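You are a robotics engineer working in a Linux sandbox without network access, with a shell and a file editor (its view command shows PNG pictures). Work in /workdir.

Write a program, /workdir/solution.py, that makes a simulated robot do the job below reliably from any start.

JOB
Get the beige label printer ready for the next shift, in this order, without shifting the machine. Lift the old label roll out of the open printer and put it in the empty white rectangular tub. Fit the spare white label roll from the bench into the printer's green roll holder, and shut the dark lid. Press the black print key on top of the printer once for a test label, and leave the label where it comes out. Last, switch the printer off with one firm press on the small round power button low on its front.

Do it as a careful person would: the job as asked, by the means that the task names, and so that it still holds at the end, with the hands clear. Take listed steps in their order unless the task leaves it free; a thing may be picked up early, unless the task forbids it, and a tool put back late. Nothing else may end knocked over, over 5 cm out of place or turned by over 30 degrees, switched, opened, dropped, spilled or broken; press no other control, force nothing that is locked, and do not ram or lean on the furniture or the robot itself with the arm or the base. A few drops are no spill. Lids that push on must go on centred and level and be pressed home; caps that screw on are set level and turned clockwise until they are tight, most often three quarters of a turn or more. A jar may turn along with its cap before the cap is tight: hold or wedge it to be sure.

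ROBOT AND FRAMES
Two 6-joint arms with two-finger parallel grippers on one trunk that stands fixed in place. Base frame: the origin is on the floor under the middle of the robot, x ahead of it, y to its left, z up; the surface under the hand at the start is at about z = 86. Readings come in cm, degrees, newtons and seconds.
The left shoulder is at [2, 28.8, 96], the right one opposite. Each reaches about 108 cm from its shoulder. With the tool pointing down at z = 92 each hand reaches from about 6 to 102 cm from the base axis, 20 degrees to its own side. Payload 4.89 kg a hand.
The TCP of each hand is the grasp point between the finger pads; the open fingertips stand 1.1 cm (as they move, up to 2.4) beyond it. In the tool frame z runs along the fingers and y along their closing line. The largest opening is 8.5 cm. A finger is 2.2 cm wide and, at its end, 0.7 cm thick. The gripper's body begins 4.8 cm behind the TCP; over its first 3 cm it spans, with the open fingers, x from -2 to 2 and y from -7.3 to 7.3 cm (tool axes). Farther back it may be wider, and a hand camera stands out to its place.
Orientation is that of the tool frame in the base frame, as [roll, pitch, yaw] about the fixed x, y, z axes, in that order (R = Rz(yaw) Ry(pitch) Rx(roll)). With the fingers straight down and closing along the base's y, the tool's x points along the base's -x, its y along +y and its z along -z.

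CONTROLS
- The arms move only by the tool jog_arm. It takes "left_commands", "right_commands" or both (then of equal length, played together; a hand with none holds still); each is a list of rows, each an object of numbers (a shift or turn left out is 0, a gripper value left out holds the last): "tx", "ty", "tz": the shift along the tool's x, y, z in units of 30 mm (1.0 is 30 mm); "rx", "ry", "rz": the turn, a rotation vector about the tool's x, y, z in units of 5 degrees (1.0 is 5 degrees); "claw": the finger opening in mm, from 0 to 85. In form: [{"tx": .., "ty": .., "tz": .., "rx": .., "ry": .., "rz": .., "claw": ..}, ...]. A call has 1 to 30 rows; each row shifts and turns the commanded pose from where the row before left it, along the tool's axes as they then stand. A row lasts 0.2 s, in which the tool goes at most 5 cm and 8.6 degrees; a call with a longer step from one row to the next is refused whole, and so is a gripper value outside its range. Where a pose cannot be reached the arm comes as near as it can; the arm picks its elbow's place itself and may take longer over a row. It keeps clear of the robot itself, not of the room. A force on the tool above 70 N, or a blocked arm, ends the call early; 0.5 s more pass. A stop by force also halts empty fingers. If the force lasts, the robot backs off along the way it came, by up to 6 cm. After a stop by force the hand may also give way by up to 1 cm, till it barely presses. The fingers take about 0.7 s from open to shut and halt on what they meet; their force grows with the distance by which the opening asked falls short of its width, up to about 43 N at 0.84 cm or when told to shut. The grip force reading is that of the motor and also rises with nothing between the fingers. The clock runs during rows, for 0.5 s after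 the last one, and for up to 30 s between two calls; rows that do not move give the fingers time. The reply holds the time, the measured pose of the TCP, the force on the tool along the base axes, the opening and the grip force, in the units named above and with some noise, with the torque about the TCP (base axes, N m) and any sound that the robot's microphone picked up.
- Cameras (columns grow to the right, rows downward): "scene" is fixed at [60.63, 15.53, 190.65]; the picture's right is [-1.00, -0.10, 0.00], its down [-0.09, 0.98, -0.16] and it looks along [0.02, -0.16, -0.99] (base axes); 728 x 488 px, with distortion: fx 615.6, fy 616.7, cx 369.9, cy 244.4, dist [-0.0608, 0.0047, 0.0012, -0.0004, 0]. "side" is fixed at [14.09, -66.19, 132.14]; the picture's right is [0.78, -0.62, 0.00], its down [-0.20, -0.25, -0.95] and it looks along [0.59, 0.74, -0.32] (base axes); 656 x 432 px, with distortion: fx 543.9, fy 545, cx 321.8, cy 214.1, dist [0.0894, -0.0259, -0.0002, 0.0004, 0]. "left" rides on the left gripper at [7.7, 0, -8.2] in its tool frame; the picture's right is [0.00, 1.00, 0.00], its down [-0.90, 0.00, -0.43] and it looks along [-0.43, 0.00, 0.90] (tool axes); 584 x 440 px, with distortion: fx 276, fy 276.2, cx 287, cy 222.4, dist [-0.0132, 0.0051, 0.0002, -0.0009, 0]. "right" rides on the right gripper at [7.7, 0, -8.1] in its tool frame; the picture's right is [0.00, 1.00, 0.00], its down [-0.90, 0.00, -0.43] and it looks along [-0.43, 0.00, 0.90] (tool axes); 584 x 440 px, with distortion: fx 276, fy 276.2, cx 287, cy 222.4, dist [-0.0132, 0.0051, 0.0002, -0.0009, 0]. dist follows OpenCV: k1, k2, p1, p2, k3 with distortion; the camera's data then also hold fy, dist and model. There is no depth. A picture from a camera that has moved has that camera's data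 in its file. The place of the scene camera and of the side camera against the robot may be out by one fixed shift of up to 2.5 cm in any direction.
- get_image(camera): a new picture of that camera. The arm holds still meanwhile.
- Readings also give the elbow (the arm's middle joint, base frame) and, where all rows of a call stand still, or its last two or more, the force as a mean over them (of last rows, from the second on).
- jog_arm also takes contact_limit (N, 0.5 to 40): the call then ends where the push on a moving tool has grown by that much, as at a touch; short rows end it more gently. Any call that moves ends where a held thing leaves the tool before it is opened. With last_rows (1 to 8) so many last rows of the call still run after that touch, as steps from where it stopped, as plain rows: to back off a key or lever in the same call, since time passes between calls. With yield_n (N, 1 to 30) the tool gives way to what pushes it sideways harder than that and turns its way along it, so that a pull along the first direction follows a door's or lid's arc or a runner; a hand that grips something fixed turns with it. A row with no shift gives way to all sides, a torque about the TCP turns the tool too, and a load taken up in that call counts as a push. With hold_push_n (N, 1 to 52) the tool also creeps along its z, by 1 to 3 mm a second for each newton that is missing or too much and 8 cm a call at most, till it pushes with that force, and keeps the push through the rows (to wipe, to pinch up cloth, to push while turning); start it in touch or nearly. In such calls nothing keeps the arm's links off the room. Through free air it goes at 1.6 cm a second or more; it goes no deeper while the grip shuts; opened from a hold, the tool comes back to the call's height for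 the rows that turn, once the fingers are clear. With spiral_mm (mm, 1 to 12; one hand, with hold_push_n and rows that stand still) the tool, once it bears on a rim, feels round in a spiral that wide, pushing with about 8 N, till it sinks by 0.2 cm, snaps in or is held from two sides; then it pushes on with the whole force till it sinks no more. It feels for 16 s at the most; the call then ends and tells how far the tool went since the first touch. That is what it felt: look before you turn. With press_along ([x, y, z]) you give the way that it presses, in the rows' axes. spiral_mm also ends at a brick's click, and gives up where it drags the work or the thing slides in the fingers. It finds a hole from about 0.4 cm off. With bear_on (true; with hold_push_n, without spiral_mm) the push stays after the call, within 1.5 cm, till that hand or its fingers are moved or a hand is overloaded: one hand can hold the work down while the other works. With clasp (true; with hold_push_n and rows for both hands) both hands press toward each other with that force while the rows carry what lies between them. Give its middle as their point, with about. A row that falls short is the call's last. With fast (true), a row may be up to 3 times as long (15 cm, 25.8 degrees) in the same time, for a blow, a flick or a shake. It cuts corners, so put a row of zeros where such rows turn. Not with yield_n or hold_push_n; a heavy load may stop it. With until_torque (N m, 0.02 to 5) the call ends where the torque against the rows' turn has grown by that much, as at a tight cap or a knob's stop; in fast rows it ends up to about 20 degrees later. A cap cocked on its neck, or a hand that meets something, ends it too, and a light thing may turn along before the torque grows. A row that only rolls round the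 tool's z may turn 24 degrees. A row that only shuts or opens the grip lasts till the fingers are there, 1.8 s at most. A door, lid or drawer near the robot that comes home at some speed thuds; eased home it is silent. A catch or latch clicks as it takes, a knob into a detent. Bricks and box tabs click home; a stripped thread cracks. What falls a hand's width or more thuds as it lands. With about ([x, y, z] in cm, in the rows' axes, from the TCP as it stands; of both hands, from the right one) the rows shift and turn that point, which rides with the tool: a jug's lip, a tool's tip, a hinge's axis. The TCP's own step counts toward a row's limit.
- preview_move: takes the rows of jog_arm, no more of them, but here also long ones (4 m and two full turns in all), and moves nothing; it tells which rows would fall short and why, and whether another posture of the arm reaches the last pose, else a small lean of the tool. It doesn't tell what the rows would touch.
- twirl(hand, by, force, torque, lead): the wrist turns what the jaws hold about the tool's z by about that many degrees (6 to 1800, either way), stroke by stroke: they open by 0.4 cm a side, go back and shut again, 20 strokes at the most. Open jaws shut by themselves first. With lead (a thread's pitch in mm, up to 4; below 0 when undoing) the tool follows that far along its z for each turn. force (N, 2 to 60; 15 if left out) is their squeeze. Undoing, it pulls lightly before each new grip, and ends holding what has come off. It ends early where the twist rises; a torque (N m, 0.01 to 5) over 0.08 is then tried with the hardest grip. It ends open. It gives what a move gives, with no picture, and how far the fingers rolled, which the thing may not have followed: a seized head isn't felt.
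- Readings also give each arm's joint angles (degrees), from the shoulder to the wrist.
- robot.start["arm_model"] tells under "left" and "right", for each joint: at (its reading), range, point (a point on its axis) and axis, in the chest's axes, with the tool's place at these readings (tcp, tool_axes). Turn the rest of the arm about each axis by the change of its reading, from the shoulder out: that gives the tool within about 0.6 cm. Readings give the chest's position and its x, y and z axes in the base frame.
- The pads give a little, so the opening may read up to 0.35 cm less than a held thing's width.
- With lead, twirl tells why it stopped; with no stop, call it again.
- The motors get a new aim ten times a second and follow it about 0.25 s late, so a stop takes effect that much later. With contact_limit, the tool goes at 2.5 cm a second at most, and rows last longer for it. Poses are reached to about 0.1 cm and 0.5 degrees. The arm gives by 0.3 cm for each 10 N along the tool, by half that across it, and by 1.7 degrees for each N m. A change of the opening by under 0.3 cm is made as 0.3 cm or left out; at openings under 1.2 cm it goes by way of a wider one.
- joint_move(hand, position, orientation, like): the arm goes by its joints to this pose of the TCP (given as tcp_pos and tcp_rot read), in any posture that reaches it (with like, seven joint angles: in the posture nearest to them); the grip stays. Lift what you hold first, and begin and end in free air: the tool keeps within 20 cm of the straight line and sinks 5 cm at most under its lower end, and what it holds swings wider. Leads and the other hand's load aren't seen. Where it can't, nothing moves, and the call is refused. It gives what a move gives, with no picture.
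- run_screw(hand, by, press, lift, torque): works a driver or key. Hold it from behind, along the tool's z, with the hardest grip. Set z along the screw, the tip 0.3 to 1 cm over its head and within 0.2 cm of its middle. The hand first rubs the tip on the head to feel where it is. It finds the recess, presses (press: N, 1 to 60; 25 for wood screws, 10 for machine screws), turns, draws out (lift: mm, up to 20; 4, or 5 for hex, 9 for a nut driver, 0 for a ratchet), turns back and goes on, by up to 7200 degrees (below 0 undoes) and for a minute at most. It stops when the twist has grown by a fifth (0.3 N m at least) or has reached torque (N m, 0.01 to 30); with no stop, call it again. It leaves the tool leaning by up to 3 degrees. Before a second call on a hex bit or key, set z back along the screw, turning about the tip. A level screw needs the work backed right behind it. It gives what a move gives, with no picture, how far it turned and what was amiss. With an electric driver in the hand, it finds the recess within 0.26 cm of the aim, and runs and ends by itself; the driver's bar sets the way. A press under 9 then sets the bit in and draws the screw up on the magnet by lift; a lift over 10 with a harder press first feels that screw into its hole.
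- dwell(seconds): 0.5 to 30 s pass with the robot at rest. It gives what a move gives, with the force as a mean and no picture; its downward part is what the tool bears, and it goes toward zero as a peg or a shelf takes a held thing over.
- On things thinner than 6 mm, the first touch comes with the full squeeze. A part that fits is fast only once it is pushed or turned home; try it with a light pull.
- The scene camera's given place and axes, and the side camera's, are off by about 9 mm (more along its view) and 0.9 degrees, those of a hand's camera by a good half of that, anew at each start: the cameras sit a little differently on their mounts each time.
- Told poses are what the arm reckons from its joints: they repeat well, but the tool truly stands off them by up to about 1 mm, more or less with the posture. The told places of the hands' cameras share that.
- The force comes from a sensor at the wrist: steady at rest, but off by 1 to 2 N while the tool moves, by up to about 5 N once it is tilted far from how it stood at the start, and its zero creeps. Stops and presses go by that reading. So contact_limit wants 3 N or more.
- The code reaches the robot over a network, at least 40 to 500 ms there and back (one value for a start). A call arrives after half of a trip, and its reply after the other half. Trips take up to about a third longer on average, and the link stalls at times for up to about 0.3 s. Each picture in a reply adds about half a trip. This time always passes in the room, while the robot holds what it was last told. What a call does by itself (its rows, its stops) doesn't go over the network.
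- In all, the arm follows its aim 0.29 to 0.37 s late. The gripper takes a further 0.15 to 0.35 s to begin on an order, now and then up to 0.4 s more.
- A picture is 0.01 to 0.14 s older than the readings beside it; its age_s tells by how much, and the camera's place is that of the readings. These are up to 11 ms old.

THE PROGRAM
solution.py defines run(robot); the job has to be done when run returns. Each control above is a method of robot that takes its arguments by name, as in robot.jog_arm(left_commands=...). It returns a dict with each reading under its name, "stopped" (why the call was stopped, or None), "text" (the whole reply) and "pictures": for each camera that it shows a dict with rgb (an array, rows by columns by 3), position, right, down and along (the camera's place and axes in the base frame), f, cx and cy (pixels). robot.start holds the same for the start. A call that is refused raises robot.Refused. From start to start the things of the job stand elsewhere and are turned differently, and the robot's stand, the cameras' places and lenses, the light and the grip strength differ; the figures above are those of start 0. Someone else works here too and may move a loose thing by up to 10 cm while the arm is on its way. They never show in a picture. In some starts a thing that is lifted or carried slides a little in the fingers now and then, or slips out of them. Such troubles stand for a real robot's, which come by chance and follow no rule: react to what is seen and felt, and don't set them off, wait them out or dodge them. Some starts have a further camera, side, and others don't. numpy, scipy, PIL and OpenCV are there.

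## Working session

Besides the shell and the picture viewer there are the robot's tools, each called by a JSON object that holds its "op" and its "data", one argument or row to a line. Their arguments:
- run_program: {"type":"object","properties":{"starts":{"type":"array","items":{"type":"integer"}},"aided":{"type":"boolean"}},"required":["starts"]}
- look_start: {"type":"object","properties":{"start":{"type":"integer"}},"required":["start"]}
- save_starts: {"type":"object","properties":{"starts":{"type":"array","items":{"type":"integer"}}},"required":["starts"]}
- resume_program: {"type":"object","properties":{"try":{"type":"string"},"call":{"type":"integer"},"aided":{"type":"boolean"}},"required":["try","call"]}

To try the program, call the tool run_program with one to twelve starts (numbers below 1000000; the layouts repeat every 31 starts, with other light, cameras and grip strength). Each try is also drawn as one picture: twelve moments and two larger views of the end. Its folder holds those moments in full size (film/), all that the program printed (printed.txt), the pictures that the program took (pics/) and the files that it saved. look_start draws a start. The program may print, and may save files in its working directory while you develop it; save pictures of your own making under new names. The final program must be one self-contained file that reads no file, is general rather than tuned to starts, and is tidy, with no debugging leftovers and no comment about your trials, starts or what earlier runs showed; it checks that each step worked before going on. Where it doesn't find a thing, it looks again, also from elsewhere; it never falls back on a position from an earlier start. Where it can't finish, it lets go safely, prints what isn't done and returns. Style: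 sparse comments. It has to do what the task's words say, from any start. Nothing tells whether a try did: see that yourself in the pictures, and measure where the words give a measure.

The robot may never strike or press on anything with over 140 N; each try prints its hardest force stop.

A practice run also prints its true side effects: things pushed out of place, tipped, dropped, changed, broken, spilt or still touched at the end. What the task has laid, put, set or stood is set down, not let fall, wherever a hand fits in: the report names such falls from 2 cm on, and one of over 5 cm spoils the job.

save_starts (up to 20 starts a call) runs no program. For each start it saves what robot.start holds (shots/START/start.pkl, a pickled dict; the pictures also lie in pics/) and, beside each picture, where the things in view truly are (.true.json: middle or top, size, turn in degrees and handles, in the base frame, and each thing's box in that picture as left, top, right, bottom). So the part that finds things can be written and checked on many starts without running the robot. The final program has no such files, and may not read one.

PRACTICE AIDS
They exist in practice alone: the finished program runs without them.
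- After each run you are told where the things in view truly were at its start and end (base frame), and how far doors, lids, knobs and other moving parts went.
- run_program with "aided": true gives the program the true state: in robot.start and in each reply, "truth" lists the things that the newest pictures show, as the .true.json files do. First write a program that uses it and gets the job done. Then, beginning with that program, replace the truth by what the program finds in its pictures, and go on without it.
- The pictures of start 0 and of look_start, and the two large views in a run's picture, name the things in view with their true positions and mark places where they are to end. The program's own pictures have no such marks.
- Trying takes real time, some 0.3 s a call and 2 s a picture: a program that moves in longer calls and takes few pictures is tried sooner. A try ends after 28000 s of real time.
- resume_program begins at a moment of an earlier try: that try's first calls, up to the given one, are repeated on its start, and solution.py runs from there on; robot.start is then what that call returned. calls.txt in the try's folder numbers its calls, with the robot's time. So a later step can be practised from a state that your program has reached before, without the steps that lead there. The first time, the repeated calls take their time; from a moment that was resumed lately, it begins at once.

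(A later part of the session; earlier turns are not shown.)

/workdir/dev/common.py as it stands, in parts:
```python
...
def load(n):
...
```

View /workdir/view/scenes_a.jpg

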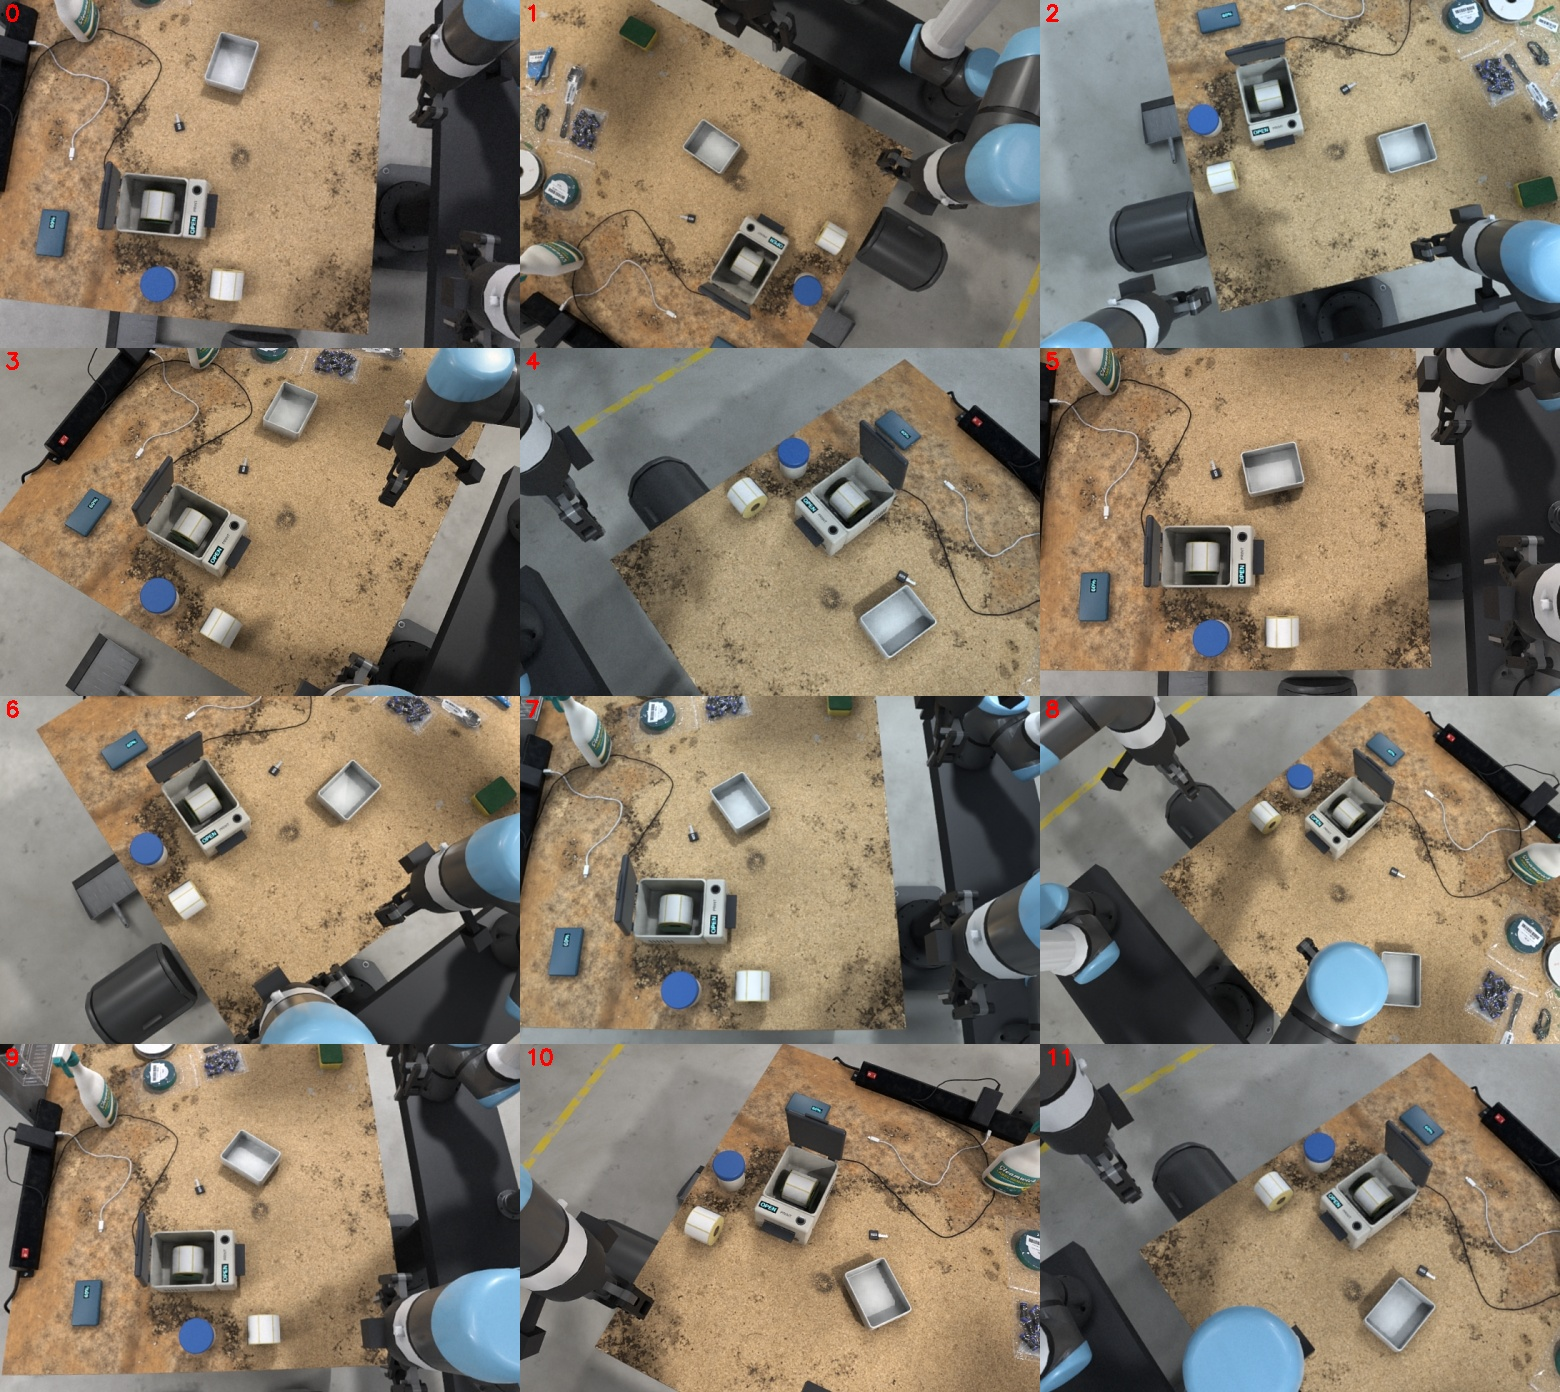

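View /workdir/view/z0.png

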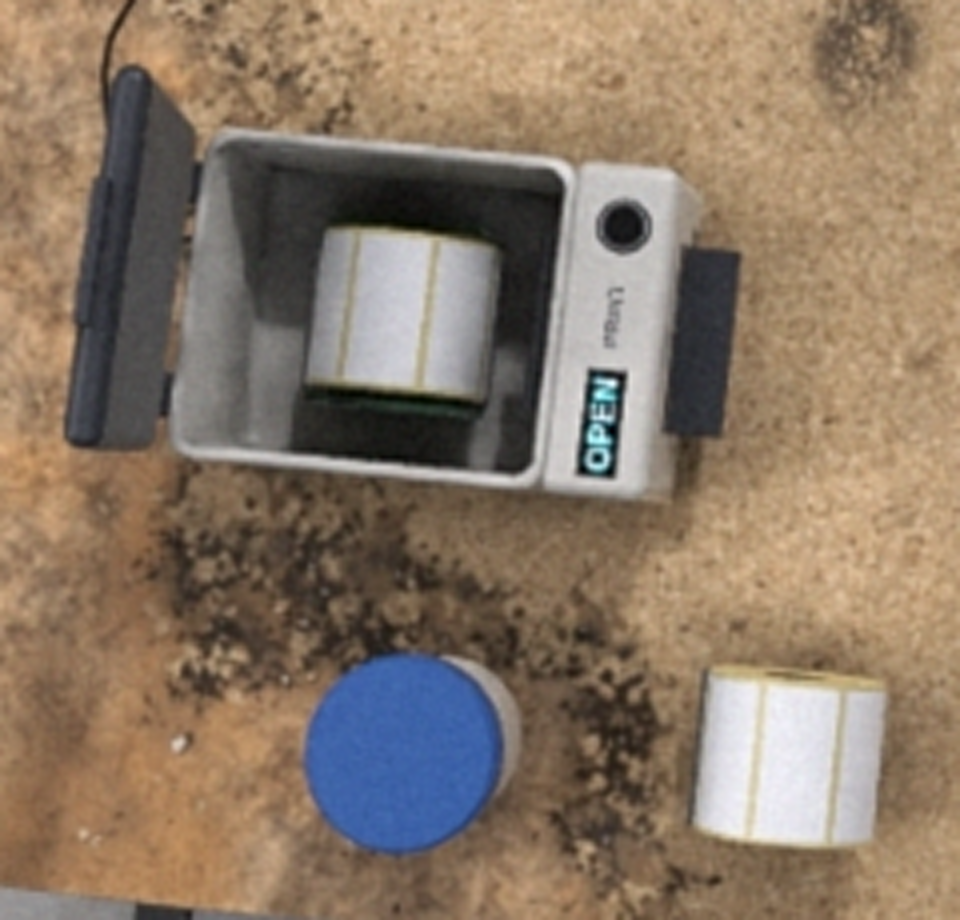

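View /workdir/view/z1.png

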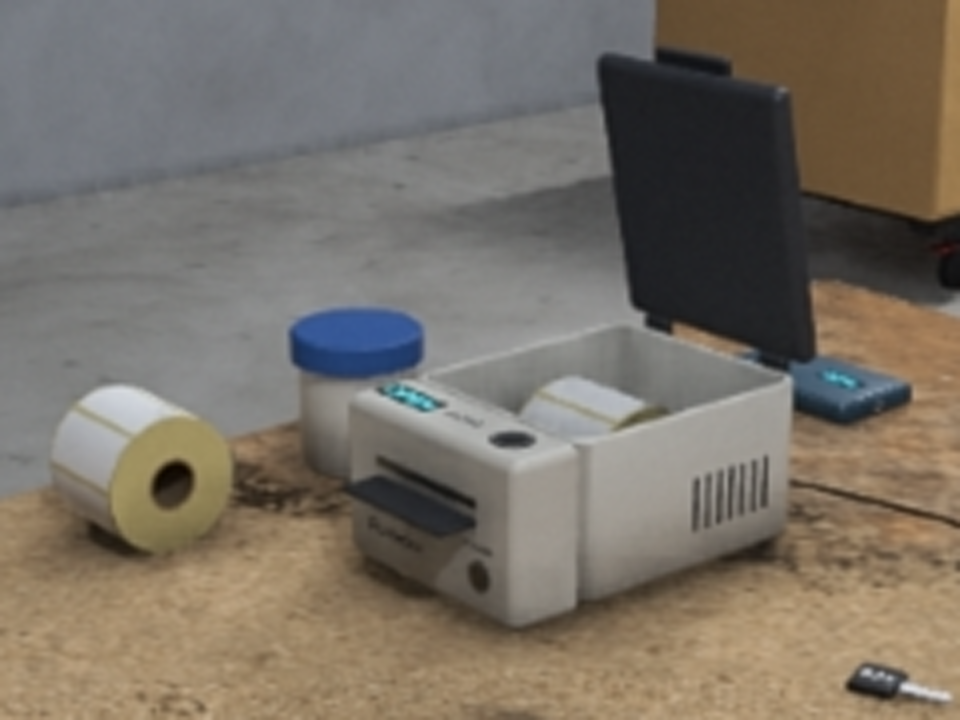

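```bash
cd /workdir; cat > dev/motion.py <<'E'
import numpy as np, cv2, pickle
from scipy.spatial.transform import Rotation as Rot
def rot(axis,deg): return Rot.from_euler(axis,deg,degrees=True).as_matrix()
DOWN=np.diag([-1.,1,-1])
def tool(yaw=0,tilt=0,roll=0):
    return rot('z',yaw)@rot('y',-tilt)@DOWN@rot('z',roll)
class Bot:
    def __init__(s,robot):
        s.r=robot; s.last=robot.start; s.n=0
    def pose(s,h):
        return np.array(s.last[h+'_tcp_pos'],float),Rot.from_euler('xyz',s.last[h+'_tcp_rot'],degrees=True).as_matrix()
    def rows(s,p0,R0,p1,R1,step,turn=8,claw=None):
        rv=Rot.from_matrix(R0.T@R1).as_rotvec()
        n=max(1,int(np.ceil(max(np.linalg.norm(p1-p0)/step,np.degrees(np.linalg.norm(rv))/turn))))
        out=[]
        for i in range(n):
            R=R0@Rot.from_rotvec(rv*i/n).as_matrix()
            d=R.T@(p1-p0)/n/3; w=np.degrees(rv)/n/5
            row=dict(zip(('tx','ty','tz','rx','ry','rz'),map(float,[*d,*w])))
            if claw is not None: row['claw']=float(claw*10)
            out.append(row)
        return out
    def jog(s,h,rows,**kw):
        for i in range(0,len(rows),30):
            s.last=s.r.jog_arm(**{h+'_commands':rows[i:i+30]},**kw)
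            if s.last['stopped']: break
        return s.last
    def go(s,h,p,R=None,step=3,claw=None,turn=8,still=0,**kw):
        p0,R0=s.pose(h)
        if R is None: R=R0
        r=s.jog(h,s.rows(p0,R0,np.array(p,float),R,step,turn,claw)+[{'tx':0}]*still,**kw)
        p1,R1=s.pose(h)
        print('go',h,np.round(p,2),'err',np.round(p1-p,2),round(np.degrees(Rot.from_matrix(R.T@R1).magnitude()),2),'F',r[h+'_ft_force'],'w',r[h+'_gripper_width'],r[h+'_gripper_force'],'stop',r['stopped'],list(r.get('pictures',{})),r['t'])
        return r
    def grip(s,h,w):
        r=s.jog(h,[{'claw':w*10}])
        print('grip',w,r[h+'_gripper_width'],r[h+'_gripper_force'],r[h+'_ft_force'],r['stopped'])
        return r
    def pic(s,c,name):
        r=s.r.get_image(camera=c)
        p=r['pictures'][c]
        pickle.dump((p,r.get('truth')),open(name+'.pkl','wb'))
        cv2.imwrite(name+'.png',p['rgb'][...,::-1])
        return r
def truth(r):
    T={}
    tr=r['truth']
    print(type(tr))
    return tr
E
cp dev/motion.py solution.py; cat >> solution.py <<'E'
CAMOFF=np.array([7.7,0,-8.2]); 
def aim(cam,target,yaw=None):
    d=np.array(target,float)-cam
    yaw=np.degrees(np.arctan2(d[1],d[0])) if yaw is None else yaw
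    h=d[:2]@[np.cos(np.radians(yaw)),np.sin(np.radians(yaw))]
    R=tool(yaw,np.degrees(np.arctan2(h,-d[2]))-25.5)
    return cam-R@CAMOFF,R
def run(robot):
    b=Bot(robot)
    print(robot.start['truth'])
    h='left'
    r=b.go(h,[60,10,118],tool(0,0))
    print(r['text']); print(r.keys())
    r=b.pic(h,'a0'); print(r['text']); print(r.keys())
    b.go(h,[78,10,106],tool(0,0)); b.pic(h,'a1')
    b.go(h,[82,10,100],tool(0,0)); b.pic(h,'a2')
    b.go(h,[70,10,104],tool(0,15)); b.pic(h,'a3')
    b.go(h,[62,10,98],tool(0,30)); b.pic(h,'a4')
    b.go(h,[64,8,92],tool(0,50)); b.pic(h,'a5')
    b.go(h,[62,10,110],tool(0,10))
    b.go(h,[67.3,26,100],tool(0,0)); b.pic(h,'a6')
    b.go(h,[50,35,120],tool(0,0))
    h='right'
    b.go(h,[75,-10,110],tool(60,0))
    b.go(h,[80,6,103],tool(70,10)); b.pic(h,'a7')
    b.go(h,[70,-10,110],tool(40,0))
    b.go(h,[71.6,-26.7,100],tool(0,0)); b.pic(h,'a8')
E
```

```text
(no output)
```

{"op": "run_program", "data": {
  "starts": [0],
  "aided": true
}}

```text
start 0: the program ran to its end; ended at 33 s after 22 calls; force stops 0; side effects: none; picture: runs/003_start0/film.png
truly, at the start (base frame, cm): label roll middle [84.7, 10.0, 90.4], turned -90.0 degrees; sorting tub top [71.6, -26.7, 86.2], turned -12.0 degrees; label roll middle [67.3, 26.0, 89.5], turned -90.0 degrees; printer lid middle [91.7, 10.0, 102.6], turned to 78.0 degrees (shut 0.0, open 105.0); print key middle [75.5, 6.0, 94.7], slid to -0.0 (shut 0.0, open 0.2); printer power key middle [73.5, 6.0, 88.5], slid to -0.0 (shut 0.0, open 0.2); label printer middle [82.2, 10.0, 90.7], turned -90.0 degrees
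truly, at the end (base frame, cm): label roll middle [84.7, 10.0, 90.4], turned -90.0 degrees; sorting tub top [71.6, -26.7, 86.2], turned -12.0 degrees; label roll middle [67.3, 26.0, 89.5], turned -90.0 degrees; printer lid middle [91.7, 10.0, 102.6], turned to 78.0 degrees (shut 0.0, open 105.0); print key middle [75.5, 6.0, 94.7], slid to -0.0 (shut 0.0, open 0.2); printer power key middle [73.5, 6.0, 88.5], slid to -0.0 (shut 0.0, open 0.2); label printer middle [82.2, 10.0, 90.7], turned -90.0 degrees; sorting tub middle [71.6, -26.7, 88.0], turned -12.0 degrees; lock box key middle [83.4, -11.1, 86.3], turned -70.0 degrees; bag of air fittings middle [76.9, -50.0, 87.5], turned -75.0 degrees; bagged ribbon roll middle [93.9, -46.6, 87.1], turned -75.0 degrees; bagged spoon middle [73.4, -60.0, 86.7], turned -70.0 degrees; sponge middle [45.0, -52.0, 87.6]; spray bottle middle [110.4, -35.4, 99.7], turned -89.0 degrees; spray bottle trigger middle [110.6, -32.2, 108.9], turned to -0.0 degrees (shut 0.0, open 20.0); white charging cord middle [109.0, -17.3, 86.3]
truly, parts that move: printer lid turns from 0 (shut) to 105 (open) degrees: 78 at the start, 78 to 78 on the way, 78 at the end; print key slides from 0 (shut) to 2 (open) mm: -0 at the start, -0 to -0 on the way, -0 at the end; printer power key slides from 0 (shut) to 2 (open) mm: -0 at the start, -0 to -0 on the way, -0 at the end; power strip switch turns from -12 (shut) to 12 (open) degrees: 12 at the start, 12 to 12 on the way, 12 at the end; top left drawer slides from 0 (shut) to 420 (open) mm: 0 at the start, 0 to 0 on the way, 0 at the end; spray bottle trigger turns from 0 (shut) to 20 (open) degrees: -0 at the start, -0 to -0 on the way, -0 at the end
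.4, 0.0, -1.0] w 8.51 0.1 stop None [] 3.0
t: 3.0
left_tcp_pos: [60.01, 10.05, 118.07]
left_tcp_rot: [180.0, -0.1, -180.0]
left_ft_force: [-1.4, 0.0, -1.0]
left_moment: [0.01, -0.2, -0.01]
left_gripper_width: 8.51
left_gripper_force: 0.1
left_joint angles: [18.3, 17.2, 0.0, 64.5, 81.6, 90.0, 18.3]
left_elbow: [17.68, 37.42, 136.61]
right_tcp_pos: [37.33, -10.33, 123.67]
right_tcp_rot: [-180.0, 0.0, -180.0]
right_ft_force: [-0.1, 0.0, 0.1]
right_moment: [0.01, 0.0, 0.0]
right_gripper_width: 8.51
right_gripper_force: 0.0
right_joint angles: [27.8, -7.4, 0.0, 83.1, 75.7, 90.0, 27.8]
right_elbow: [0.81, -43.91, 138.11]
left joints allow a turn about the tool's z of: [190.0, -150.0]
chest position: [-0.01, 0.01, 96.03]
chest axes: [[1.0, -0.0001, 0.0001], [0.0001, 1.0, 0.0], [-0.0001, 0.0, 1.0]]
dict_keys(['stopped', 'text', 't', 'left_tcp_pos', 'left_tcp_rot', 'left_ft_force', 'left_moment', 'left_gripper_width', 'left_gripper_force', 'left_joint angles', 'left_elbow', 'right_tcp_pos', 'right_tcp_rot', 'right_ft_force', 'right_moment', 'right_gripper_width', 'right_gripper_force', 'right_joint angles', 'right_elbow', "left joints allow a turn about the tool's z of", 'chest position', 'chest axes', 'truth', 'pictures'])
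taken
dict_keys(['stopped', 'text', 'taken', 'truth', 'pictures'])
go left [ 78  10 106] err [ 0.05 -0.06  0.06] 0.0 F [-0.4, 0.3, -0.3] w 8.51 0.1 stop None [] 5.7
go left [ 82  10 100] err [-0.01 -0.01 -0.03] 0.0 F [0.2, 0.5, -1.0] w 8.51 0.1 stop None [] 7.5
go left [ 70  10 104] err [ 0.04  0.03 -0.05] 0.5 F [0.5, -0.5, -1.5] w 8.51 0.2 stop None [] 9.7
go left [62 10 98] err [-0.12 -0.01  0.08] 0.5 F [1.3, -0.7, -1.4] w 8.51 0.1 stop None [] 11.7
go left [64  8 92] err [ 0.08 -0.01 -0.01] 0.41 F [1.8, -1.8, -2.3] w 8.51 0.2 stop None [] 13.4
go left [ 62  10 110] err [-0.17 -0.02  0.03] 0.41 F [-0.3, -0.5, -1.1] w 8.51 0.0 stop None [] 16.0
go left [ 67.3  26.  100. ] err [ 0.03  0.02 -0.01] 0.22 F [-0.1, -0.4, -1.0] w 8.51 0.0 stop None [] 18.2
go left [ 50  35 120] err [ 0.   -0.12  0.04] 0.37 F [-0.5, 0.8, -1.3] w 8.51 0.0 stop None [] 21.4
go right [ 75 -10 110] err [ 0.    0.09 -0.02] 0.24 F [-0.1, 0.7, 0.6] w 8.51 0.0 stop None [] 25.0
go right [ 80   6 103] err [-0.06 -0.01 -0.03] 0.3 F [-0.1, 0.0, -0.3] w 8.51 0.0 stop None [] 27.3
go right [ 70 -10 110] err [ 0.02 -0.07 -0.01] 0.59 F [0.1, 0.3, -0.2] w 8.51 0.1 stop None [] 29.8
go right [ 71.6 -26.7 100. ] err [0.05 0.05 0.06] 0.46 F [-0.1, 0.6, -0.1] w 8.51 0.0 stop None [] 32.1
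```

```bash
cd /workdir; ls -R runs/003_start0 | head -70; head -c 1500 runs/003_start0/printed.txt; cat runs/003_start0/calls.txt | cut -c1-200 | head; cat > dev/mont.py <<'E'
import sys,cv2,numpy as np
out,cols,scale=sys.argv[1],int(sys.argv[2]),float(sys.argv[3])
ims=[]
for f in sys.argv[4:]:
    im=cv2.imread(f); im=cv2.resize(im,None,fx=scale,fy=scale,interpolation=cv2.INTER_CUBIC if scale>1 else cv2.INTER_AREA)
    cv2.putText(im,'/'.join(f.split('/')[1:])[-40:],(4,16),0,0.5,(0,0,255),1); ims.append(im)
H=max(i.shape[0] for i in ims);W=max(i.shape[1] for i in ims)
ims=[cv2.copyMakeBorder(i,0,H-i.shape[0],0,W-i.shape[1],0) for i in ims]
while len(ims)%cols: ims.append(np.zeros_like(ims[0]))
cv2.imwrite(out,np.vstack([np.hstack(ims[i:i+cols]) for i in range(0,len(ims),cols)]))
E
python3 dev/mont.py view/m.jpg 3 1 runs/003_start0/a?.png
```

```text
runs/003_start0:
a0.pkl
a0.png
a1.pkl
a1.png
a2.pkl
a2.png
a3.pkl
a3.png
a4.pkl
a4.png
a5.pkl
a5.png
a6.pkl
a6.png
a7.pkl
a7.png
a8.pkl
a8.png
calls.txt
film
film.png
pics
printed.txt
solution.py

runs/003_start0/film:
00_0s.png
01_6s.png
02_6s.png
03_12s.png
04_12s.png
05_18s.png
06_18s.png
07_25s.png
08_25s.png
09_32s.png
10_32s.png
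11_33s.png

runs/003_start0/pics:
000_left.json
000_left.png
000_right.json
000_right.png
000_scene.json
000_scene.png
000_side.json
000_side.png
002_left.json
002_left.png
005_left.json
005_left.png
007_left.json
007_left.png
009_left.json
009_left.png
012_left.json
012_left.png
014_left.json
014_left.png
018_left.json
018_left.png
023_right.json
023_right.png
027_right.json
027_right.png
[{'name': 'label roll', 'centre': [84.7, 10.0, 90.4], 'size': [6.2, 7.2, 7.2], 'yaw': -90.0, 'tilt': 4, 'foot_top_z': [86.5, 94.2]}, {'name': 'sorting tub', 'top': [71.6, -26.7, 86.2], 'size': [8.8, 11.8], 'yaw': -12.0}, {'name': 'label roll', 'centre': [67.3, 26.0, 89.5], 'size': [6.2, 7.2, 7.2], 'yaw': -90.0, 'tilt': 11, 'foot_top_z': [85.3, 93.8]}, {'name': 'printer lid', 'centre': [91.7, 10.0, 102.6], 'handles': [[90.5, 10.0, 110.3]], 'moves': 'turns', 'axis': [0.0, 1.0, 0.0], 'pivot': [92.7, 10.0, 95.0], 'now': 78.0, 'shut_open': [0.0, 105.0]}, {'name': 'print key', 'centre': [75.5, 6.0, 94.7], 'handles': [[75.5, 6.0, 94.9]], 'moves': 'slides', 'axis': [0.0, 0.0, -1.0], 'now': -0.0, 'shut_open': [0.0, 0.2]}, {'name': 'printer power key', 'centre': [73.5, 6.0, 88.5], 'handles': [[73.4, 6.0, 88.5]], 'moves': 'slides', 'axis': [1.0, 0.0, 0.0], 'now': -0.0, 'shut_open': [0.0, 0.2]}, {'name': 'label printer', 'centre': [82.2, 10.0, 90.7], 'size': [13.0, 22.0, 9.4], 'yaw': -90.0, 'tilt': 0, 'foot_top_z': [86.0, 95.4]}]
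go left [ 60  10 118] err [0.01 0.05 0.07] 0.1 F [-1.4, 0.0, -1.0] w 8.51 0.1 stop None [] 3.0
t: 3.0
left_tcp_pos: [60.01, 10.05, 118.07]
left_tcp_rot: [180.0, -0.1, -180.0]
left_ft_force: [-1.4, 0.0, -1.0]
left_moment: [0.01, -0.2, -0.01]
left_gripper_width: 8.51
left_gripper_force: 0.1
left_joint angles: [18.3, 17.2, 0.0, 64.5, 81.6, 90.0, 18.3]
left_elbow: [17.68, 37.42, 136.61]
right_tcp_pos: [37.33, -10.33, 123.67]
right_tcp_rot: [-180.0, 0.0, -180.0]
righ1 3.0 s jog_arm
2 3.2 s get_image
3 5.7 s jog_arm
4 6.0 s get_image
5 7.5 s jog_arm
6 7.7 s get_image
7 9.7 s jog_arm
8 9.9 s get_image
9 11.7 s jog_arm
10 11.8 s get_image
```

View /workdir/view/m.jpg

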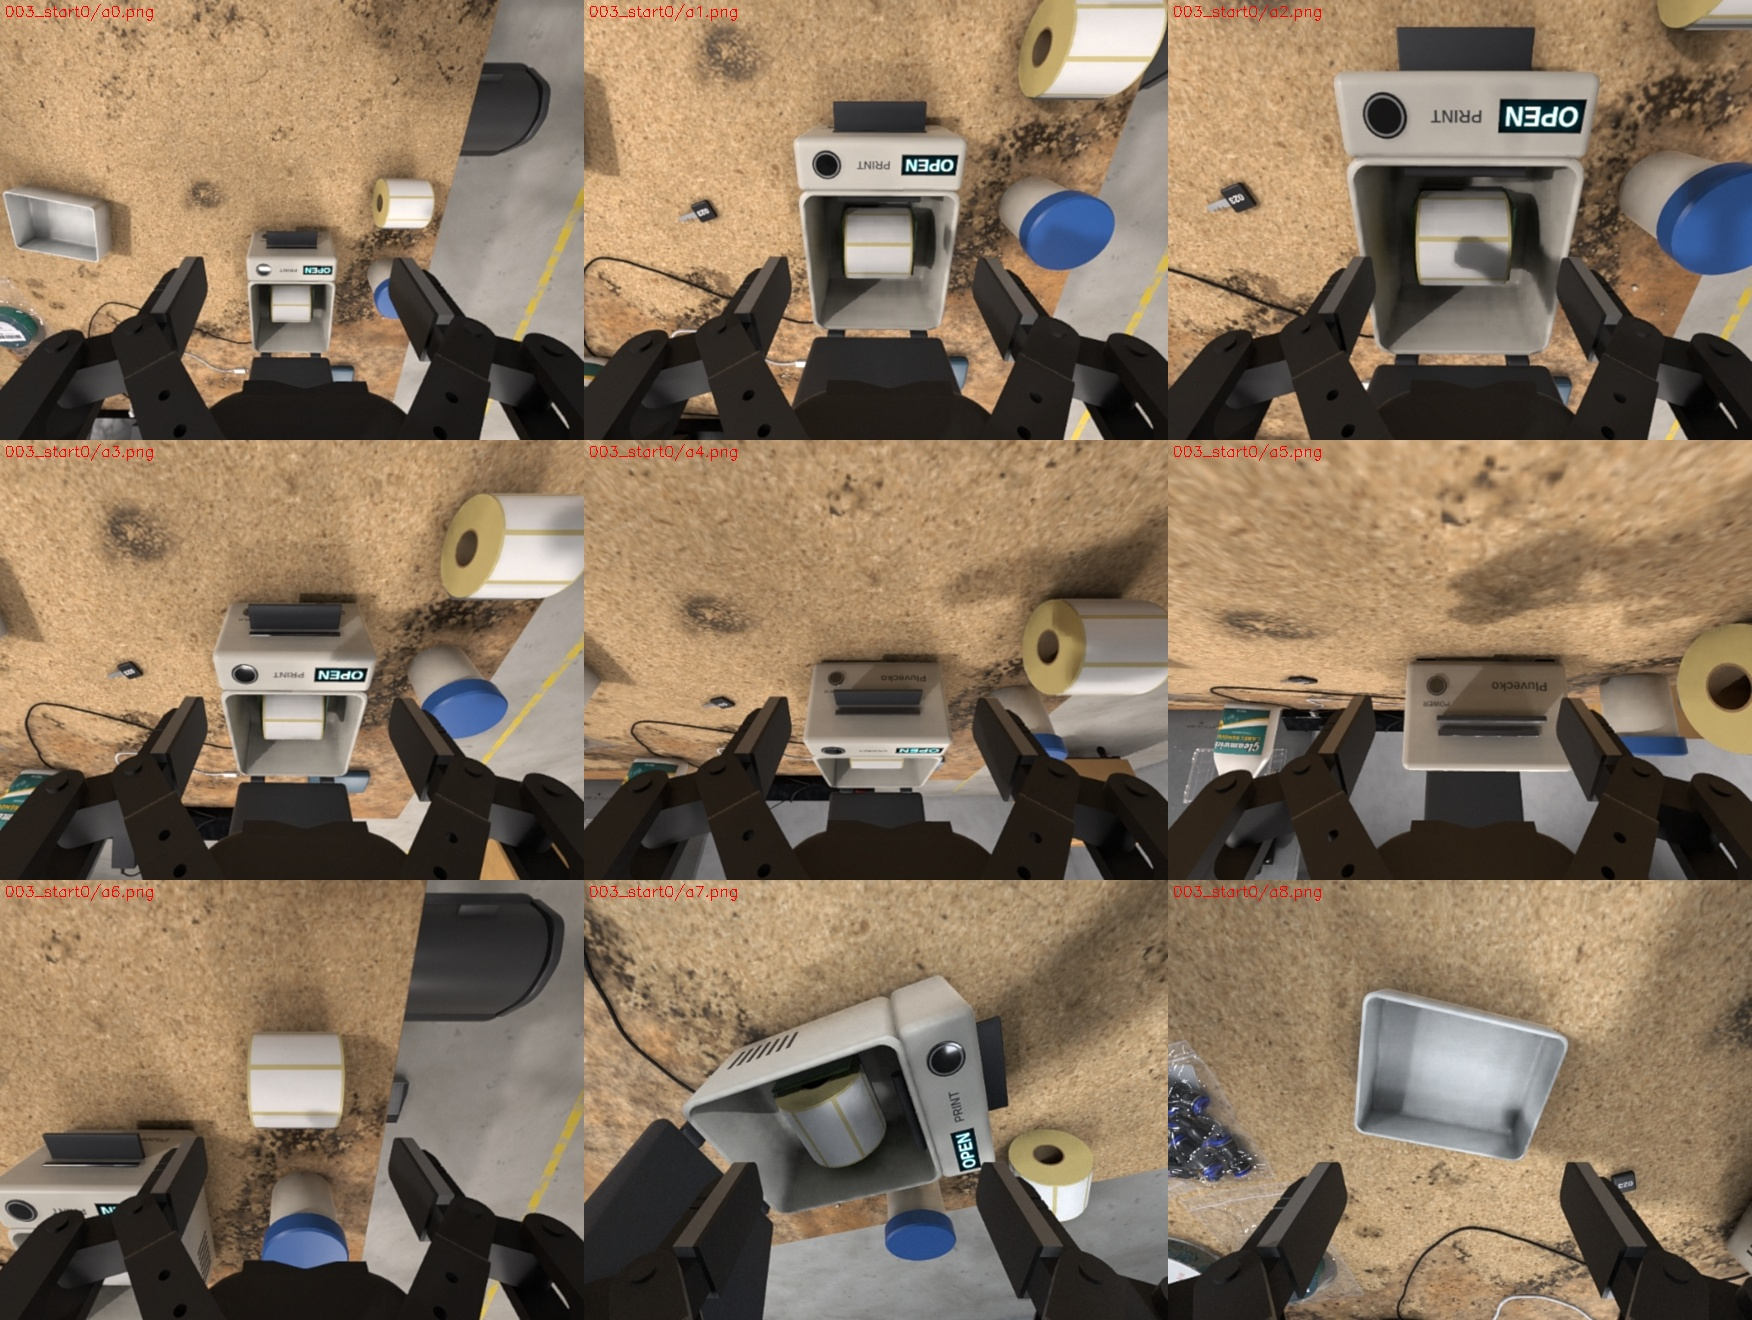

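```bash
cd /workdir; python3 - <<'E'
import cv2,numpy as np
def z(f,box,s):
    im=cv2.imread(f)[box[1]:box[3],box[0]:box[2]]
    im=(255*(im/255.)**0.5).astype(np.uint8)
    return cv2.resize(im,None,fx=s,fy=s,interpolation=cv2.INTER_CUBIC)
a=z('runs/003_start0/a7.png',(150,130,370,330),4)
b=z('runs/003_start0/a2.png',(190,140,410,340),4)
cv2.imwrite('view/z.jpg',np.hstack([a,b]))
E
```

```text
(no output)
```

View /workdir/view/z.jpg

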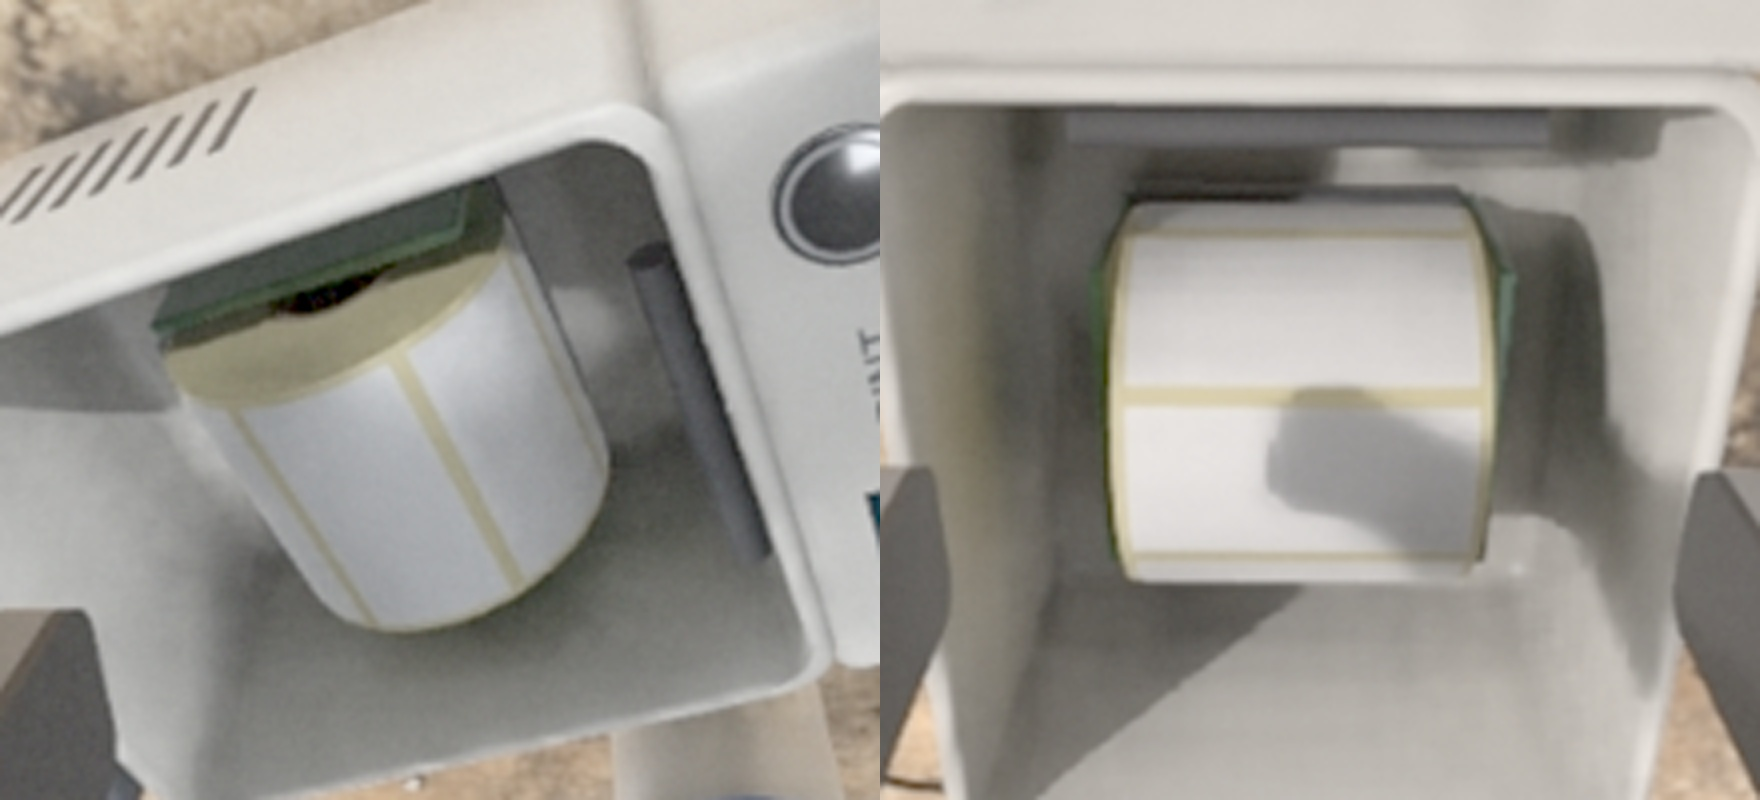

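```bash
cd /workdir; cat > dev/cal0.py <<'E'
import pickle,numpy as np,cv2,itertools,sys
from scipy.spatial.transform import Rotation as Rot
from scipy.optimize import least_squares
class Cam:
    def __init__(s,p,fix=None):
        s.p=p; s.rgb=p['rgb']; s.c=np.array(p['position'],float)
        R=np.array([p['right'],p['down'],p['along']],float).T
        u,_,v=np.linalg.svd(R); s.R=u@v
        s.K=np.array([[p['f'],0,p['cx']],[0,p.get('fy',p['f']),p['cy']],[0,0,1.]]); s.d=np.array(p.get('dist',[0]*5),float)
        if fix is not None:
            s.c=s.c+s.R@fix[:3]; s.R=s.R@Rot.from_rotvec(np.radians(fix[3:6])).as_matrix()
    def norm(s,uv):
        n=cv2.undistortPoints(np.array(uv,float).reshape(-1,1,2),s.K,s.d).reshape(-1,2)
        return np.c_[n,np.ones(len(n))]
    def hit(s,uv,z,ax=2):
        d=s.norm(uv)@s.R.T
        return s.c+d*((z-s.c[ax])/d[:,ax])[:,None]
    def proj(s,P):
        q=(np.reshape(P,(-1,3))-s.c)@s.R
        x,y=q[:,0]/q[:,2],q[:,1]/q[:,2]; r=x*x+y*y; k1,k2,p1,p2,k3=s.d
        g=1+r*(k1+r*(k2+r*k3))
        return np.c_[s.K[0,0]*(x*g+2*p1*x*y+p2*(r+2*x*x))+s.K[0,2],s.K[1,1]*(y*g+p1*(r+2*y*y)+2*p2*x*y)+s.K[1,2]]
    def ortho(s,o,u,v,nu,nv,res):
        a,b=np.meshgrid(np.arange(nu)*res,np.arange(nv)*res)
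        P=np.array(o)+a[...,None]*np.array(u)+b[...,None]*np.array(v)
        m=s.proj(P).reshape(nv,nu,2).astype(np.float32)
        return cv2.remap(s.rgb,m[...,0],m[...,1],cv2.INTER_CUBIC)
def calib(ps):
    cams=[Cam(p) for p in ps]
    sift=cv2.SIFT_create(2500,contrastThreshold=0.015)
    F=[]
    for c in cams:
        m=np.zeros(c.rgb.shape[:2],np.uint8); m[:250]=255
        k,d=sift.detectAndCompute(cv2.cvtColor(c.rgb,cv2.COLOR_RGB2GRAY),m)
        F.append((np.array([q.pt for q in k])-0.25,d))
    M=[]
    for i,j in itertools.combinations(range(len(cams)),2):
        mm=[a for a,b in cv2.BFMatcher().knnMatch(F[i][1],F[j][1],k=2) if a.distance<.8*b.distance]
        if not mm: continue
        a=F[i][0][[m.queryIdx for m in mm]]; b=F[j][0][[m.trainIdx for m in mm]]
        ok=np.linalg.norm(cams[i].hit(a,86)-cams[j].hit(b,86),axis=1)<2
        print(i,j,len(mm),ok.sum())
        if ok.sum()>8: M.append((i,j,a[ok],b[ok]))
    def res(x):
        cs=[Cam(p,x) for p in ps]
        return np.concatenate([(cs[j].proj(cs[i].hit(a,x[6]))-b).ravel() for i,j,a,b in M]+[x[:6]/0.5])
    x=np.r_[np.zeros(6),86]
    for sc in (3,0.7):
        r=least_squares(res,x,loss='cauchy',f_scale=sc); x=r.x
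    print(x.round(3),np.median(abs(r.fun)),np.sqrt(np.diag(np.linalg.inv(r.jac.T@r.jac))).round(3))
    return x
if __name__=='__main__':
    ps=[pickle.load(open(f'runs/003_start0/a{i}.pkl','rb'))[0] for i in range(7)]
    print({k:v for k,v in ps[0].items() if k!='rgb'})
    x=calib(ps); np.save('dev/fix0.npy',x)
E
python3 dev/cal0.py
```

```text
{'position': array([ 52.34,  10.06, 126.25]), 'right': array([ 0.001 ,  1.    , -0.0016]), 'down': array([ 9.023e-01, -2.000e-04,  4.311e-01]), 'along': array([ 0.4311, -0.0019, -0.9023]), 'f': 276.0, 'cx': 287.0, 'cy': 222.4, 'fy': 276.2, 'dist': array([-0.0132,  0.0051,  0.0002, -0.0009,  0.    ]), 'model': 'radial', 'age_s': 0.031}
0 1 116 90
0 2 59 30
0 3 118 99
0 4 92 78
0 5 31 6
0 6 138 104
1 2 534 522
1 3 819 785
1 4 91 81
1 5 16 0
1 6 222 197
2 3 298 261
2 4 26 2
2 5 17 0
2 6 68 40
3 4 385 375
3 5 20 0
3 6 323 307
4 5 179 163
4 6 346 326
5 6 44 25
[-4.8500e-01  7.1600e-01 -1.1370e+00  2.5000e-02 -3.7000e-01 -3.0400e-01
  8.6142e+01] 0.1817344039935591 [0.294 0.015 0.008 0.013 0.011 0.011 0.008]
```

```bash
cd /workdir; cat > dev/t1.py <<'E'
from cal0 import *
ps=[pickle.load(open(f'runs/003_start0/a{i}.pkl','rb'))[0] for i in range(7)]
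x=np.load('dev/fix0.npy')
for fx in (None,x):
  for i in (0,1,2,3):
    c=Cam(ps[i],fx)
    g=cv2.cvtColor(c.rgb,cv2.COLOR_RGB2GRAY)
    print(i,c.proj([75.5,6,94.9]).round(1))
ims=[]
for i in (1,2,3):
    c=Cam(ps[i],x)
    im=c.ortho([70,2,94.8],[0,1,0],[1,0,0],480,750,1/30)[...,::-1].copy()
    for a in range(0,26): cv2.line(im,(0,a*30),(10 if a%5 else 25,a*30),(0,0,255),1)
    for a in range(0,16): cv2.line(im,(a*30,0),(a*30,10 if (a+2)%5 else 25),(0,0,255),1)
    cv2.drawMarker(im,(120,165),(0,0,255),0,10)
    ims.append(im)
cv2.imwrite('view/z.jpg',np.hstack(ims))
E
PYTHONPATH=dev python3 dev/t1.py
```

```text
Traceback (most recent call last):
  File "/workdir/dev/t1.py", line 1, in <module>
    from cal0 import *
  File "/workdir/dev/cal0.py", line 1, in <module>
    import pickle,numpy as np,cv2,itertools,sys
ModuleNotFoundError: No module named 'cv2'
```

View /workdir/view/z.jpg

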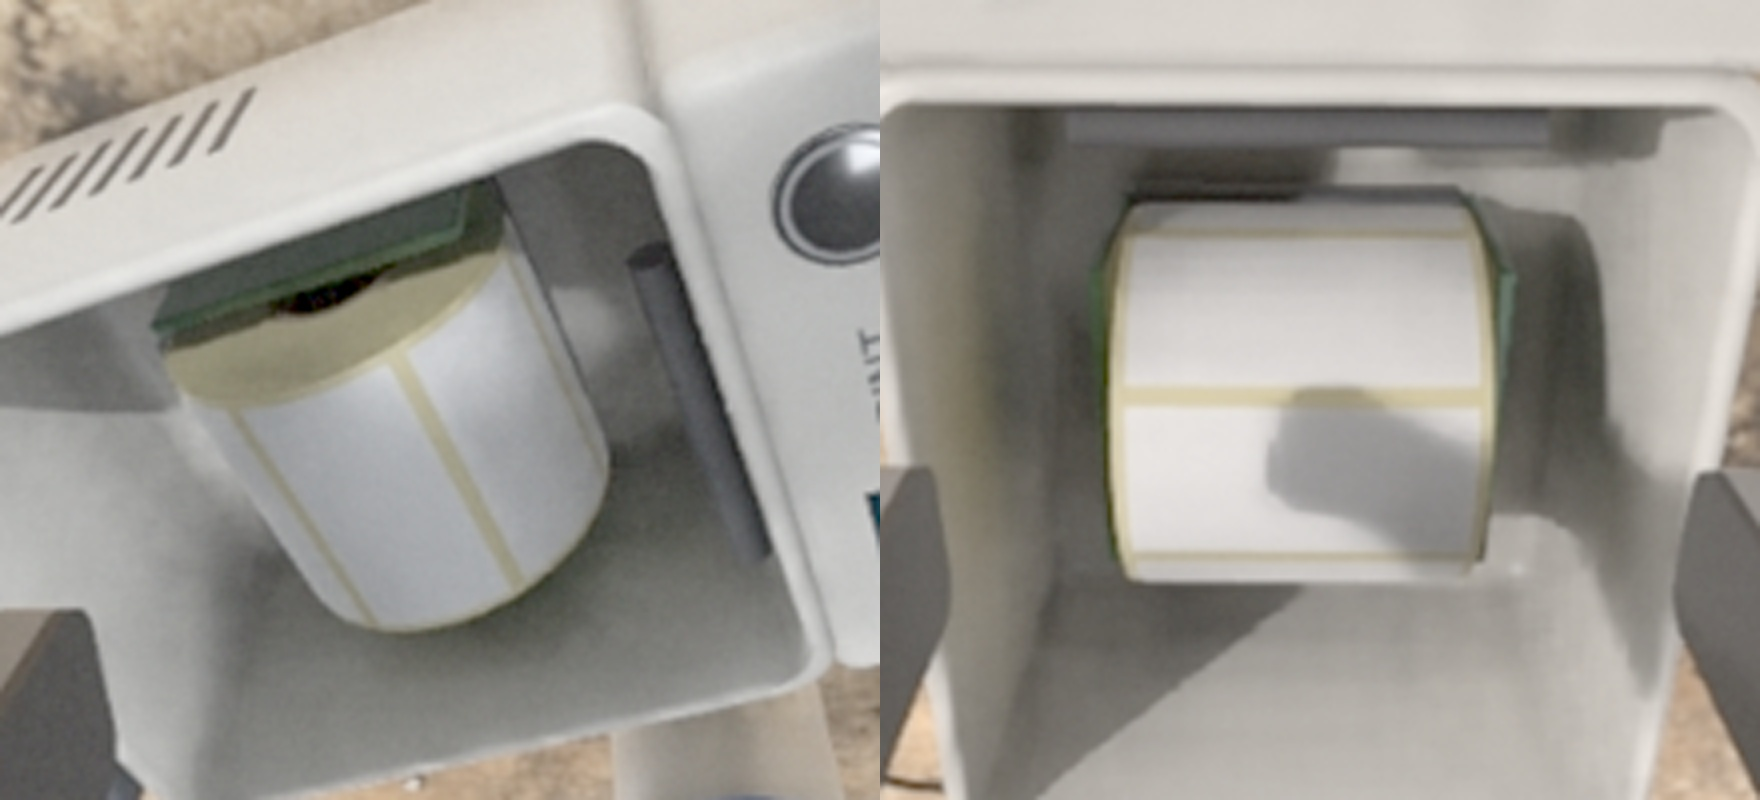

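```bash
cd /workdir; python3 dev/t1.py
```

```text
0 [[258.3 275.7]]
1 [[231.9 170.7]]
2 [[199.1 121.2]]
3 [[235.3 243.2]]
0 [[264.  269.1]]
1 [[243.5 164. ]]
2 [[218.7 115.1]]
3 [[245.7 233.2]]
```

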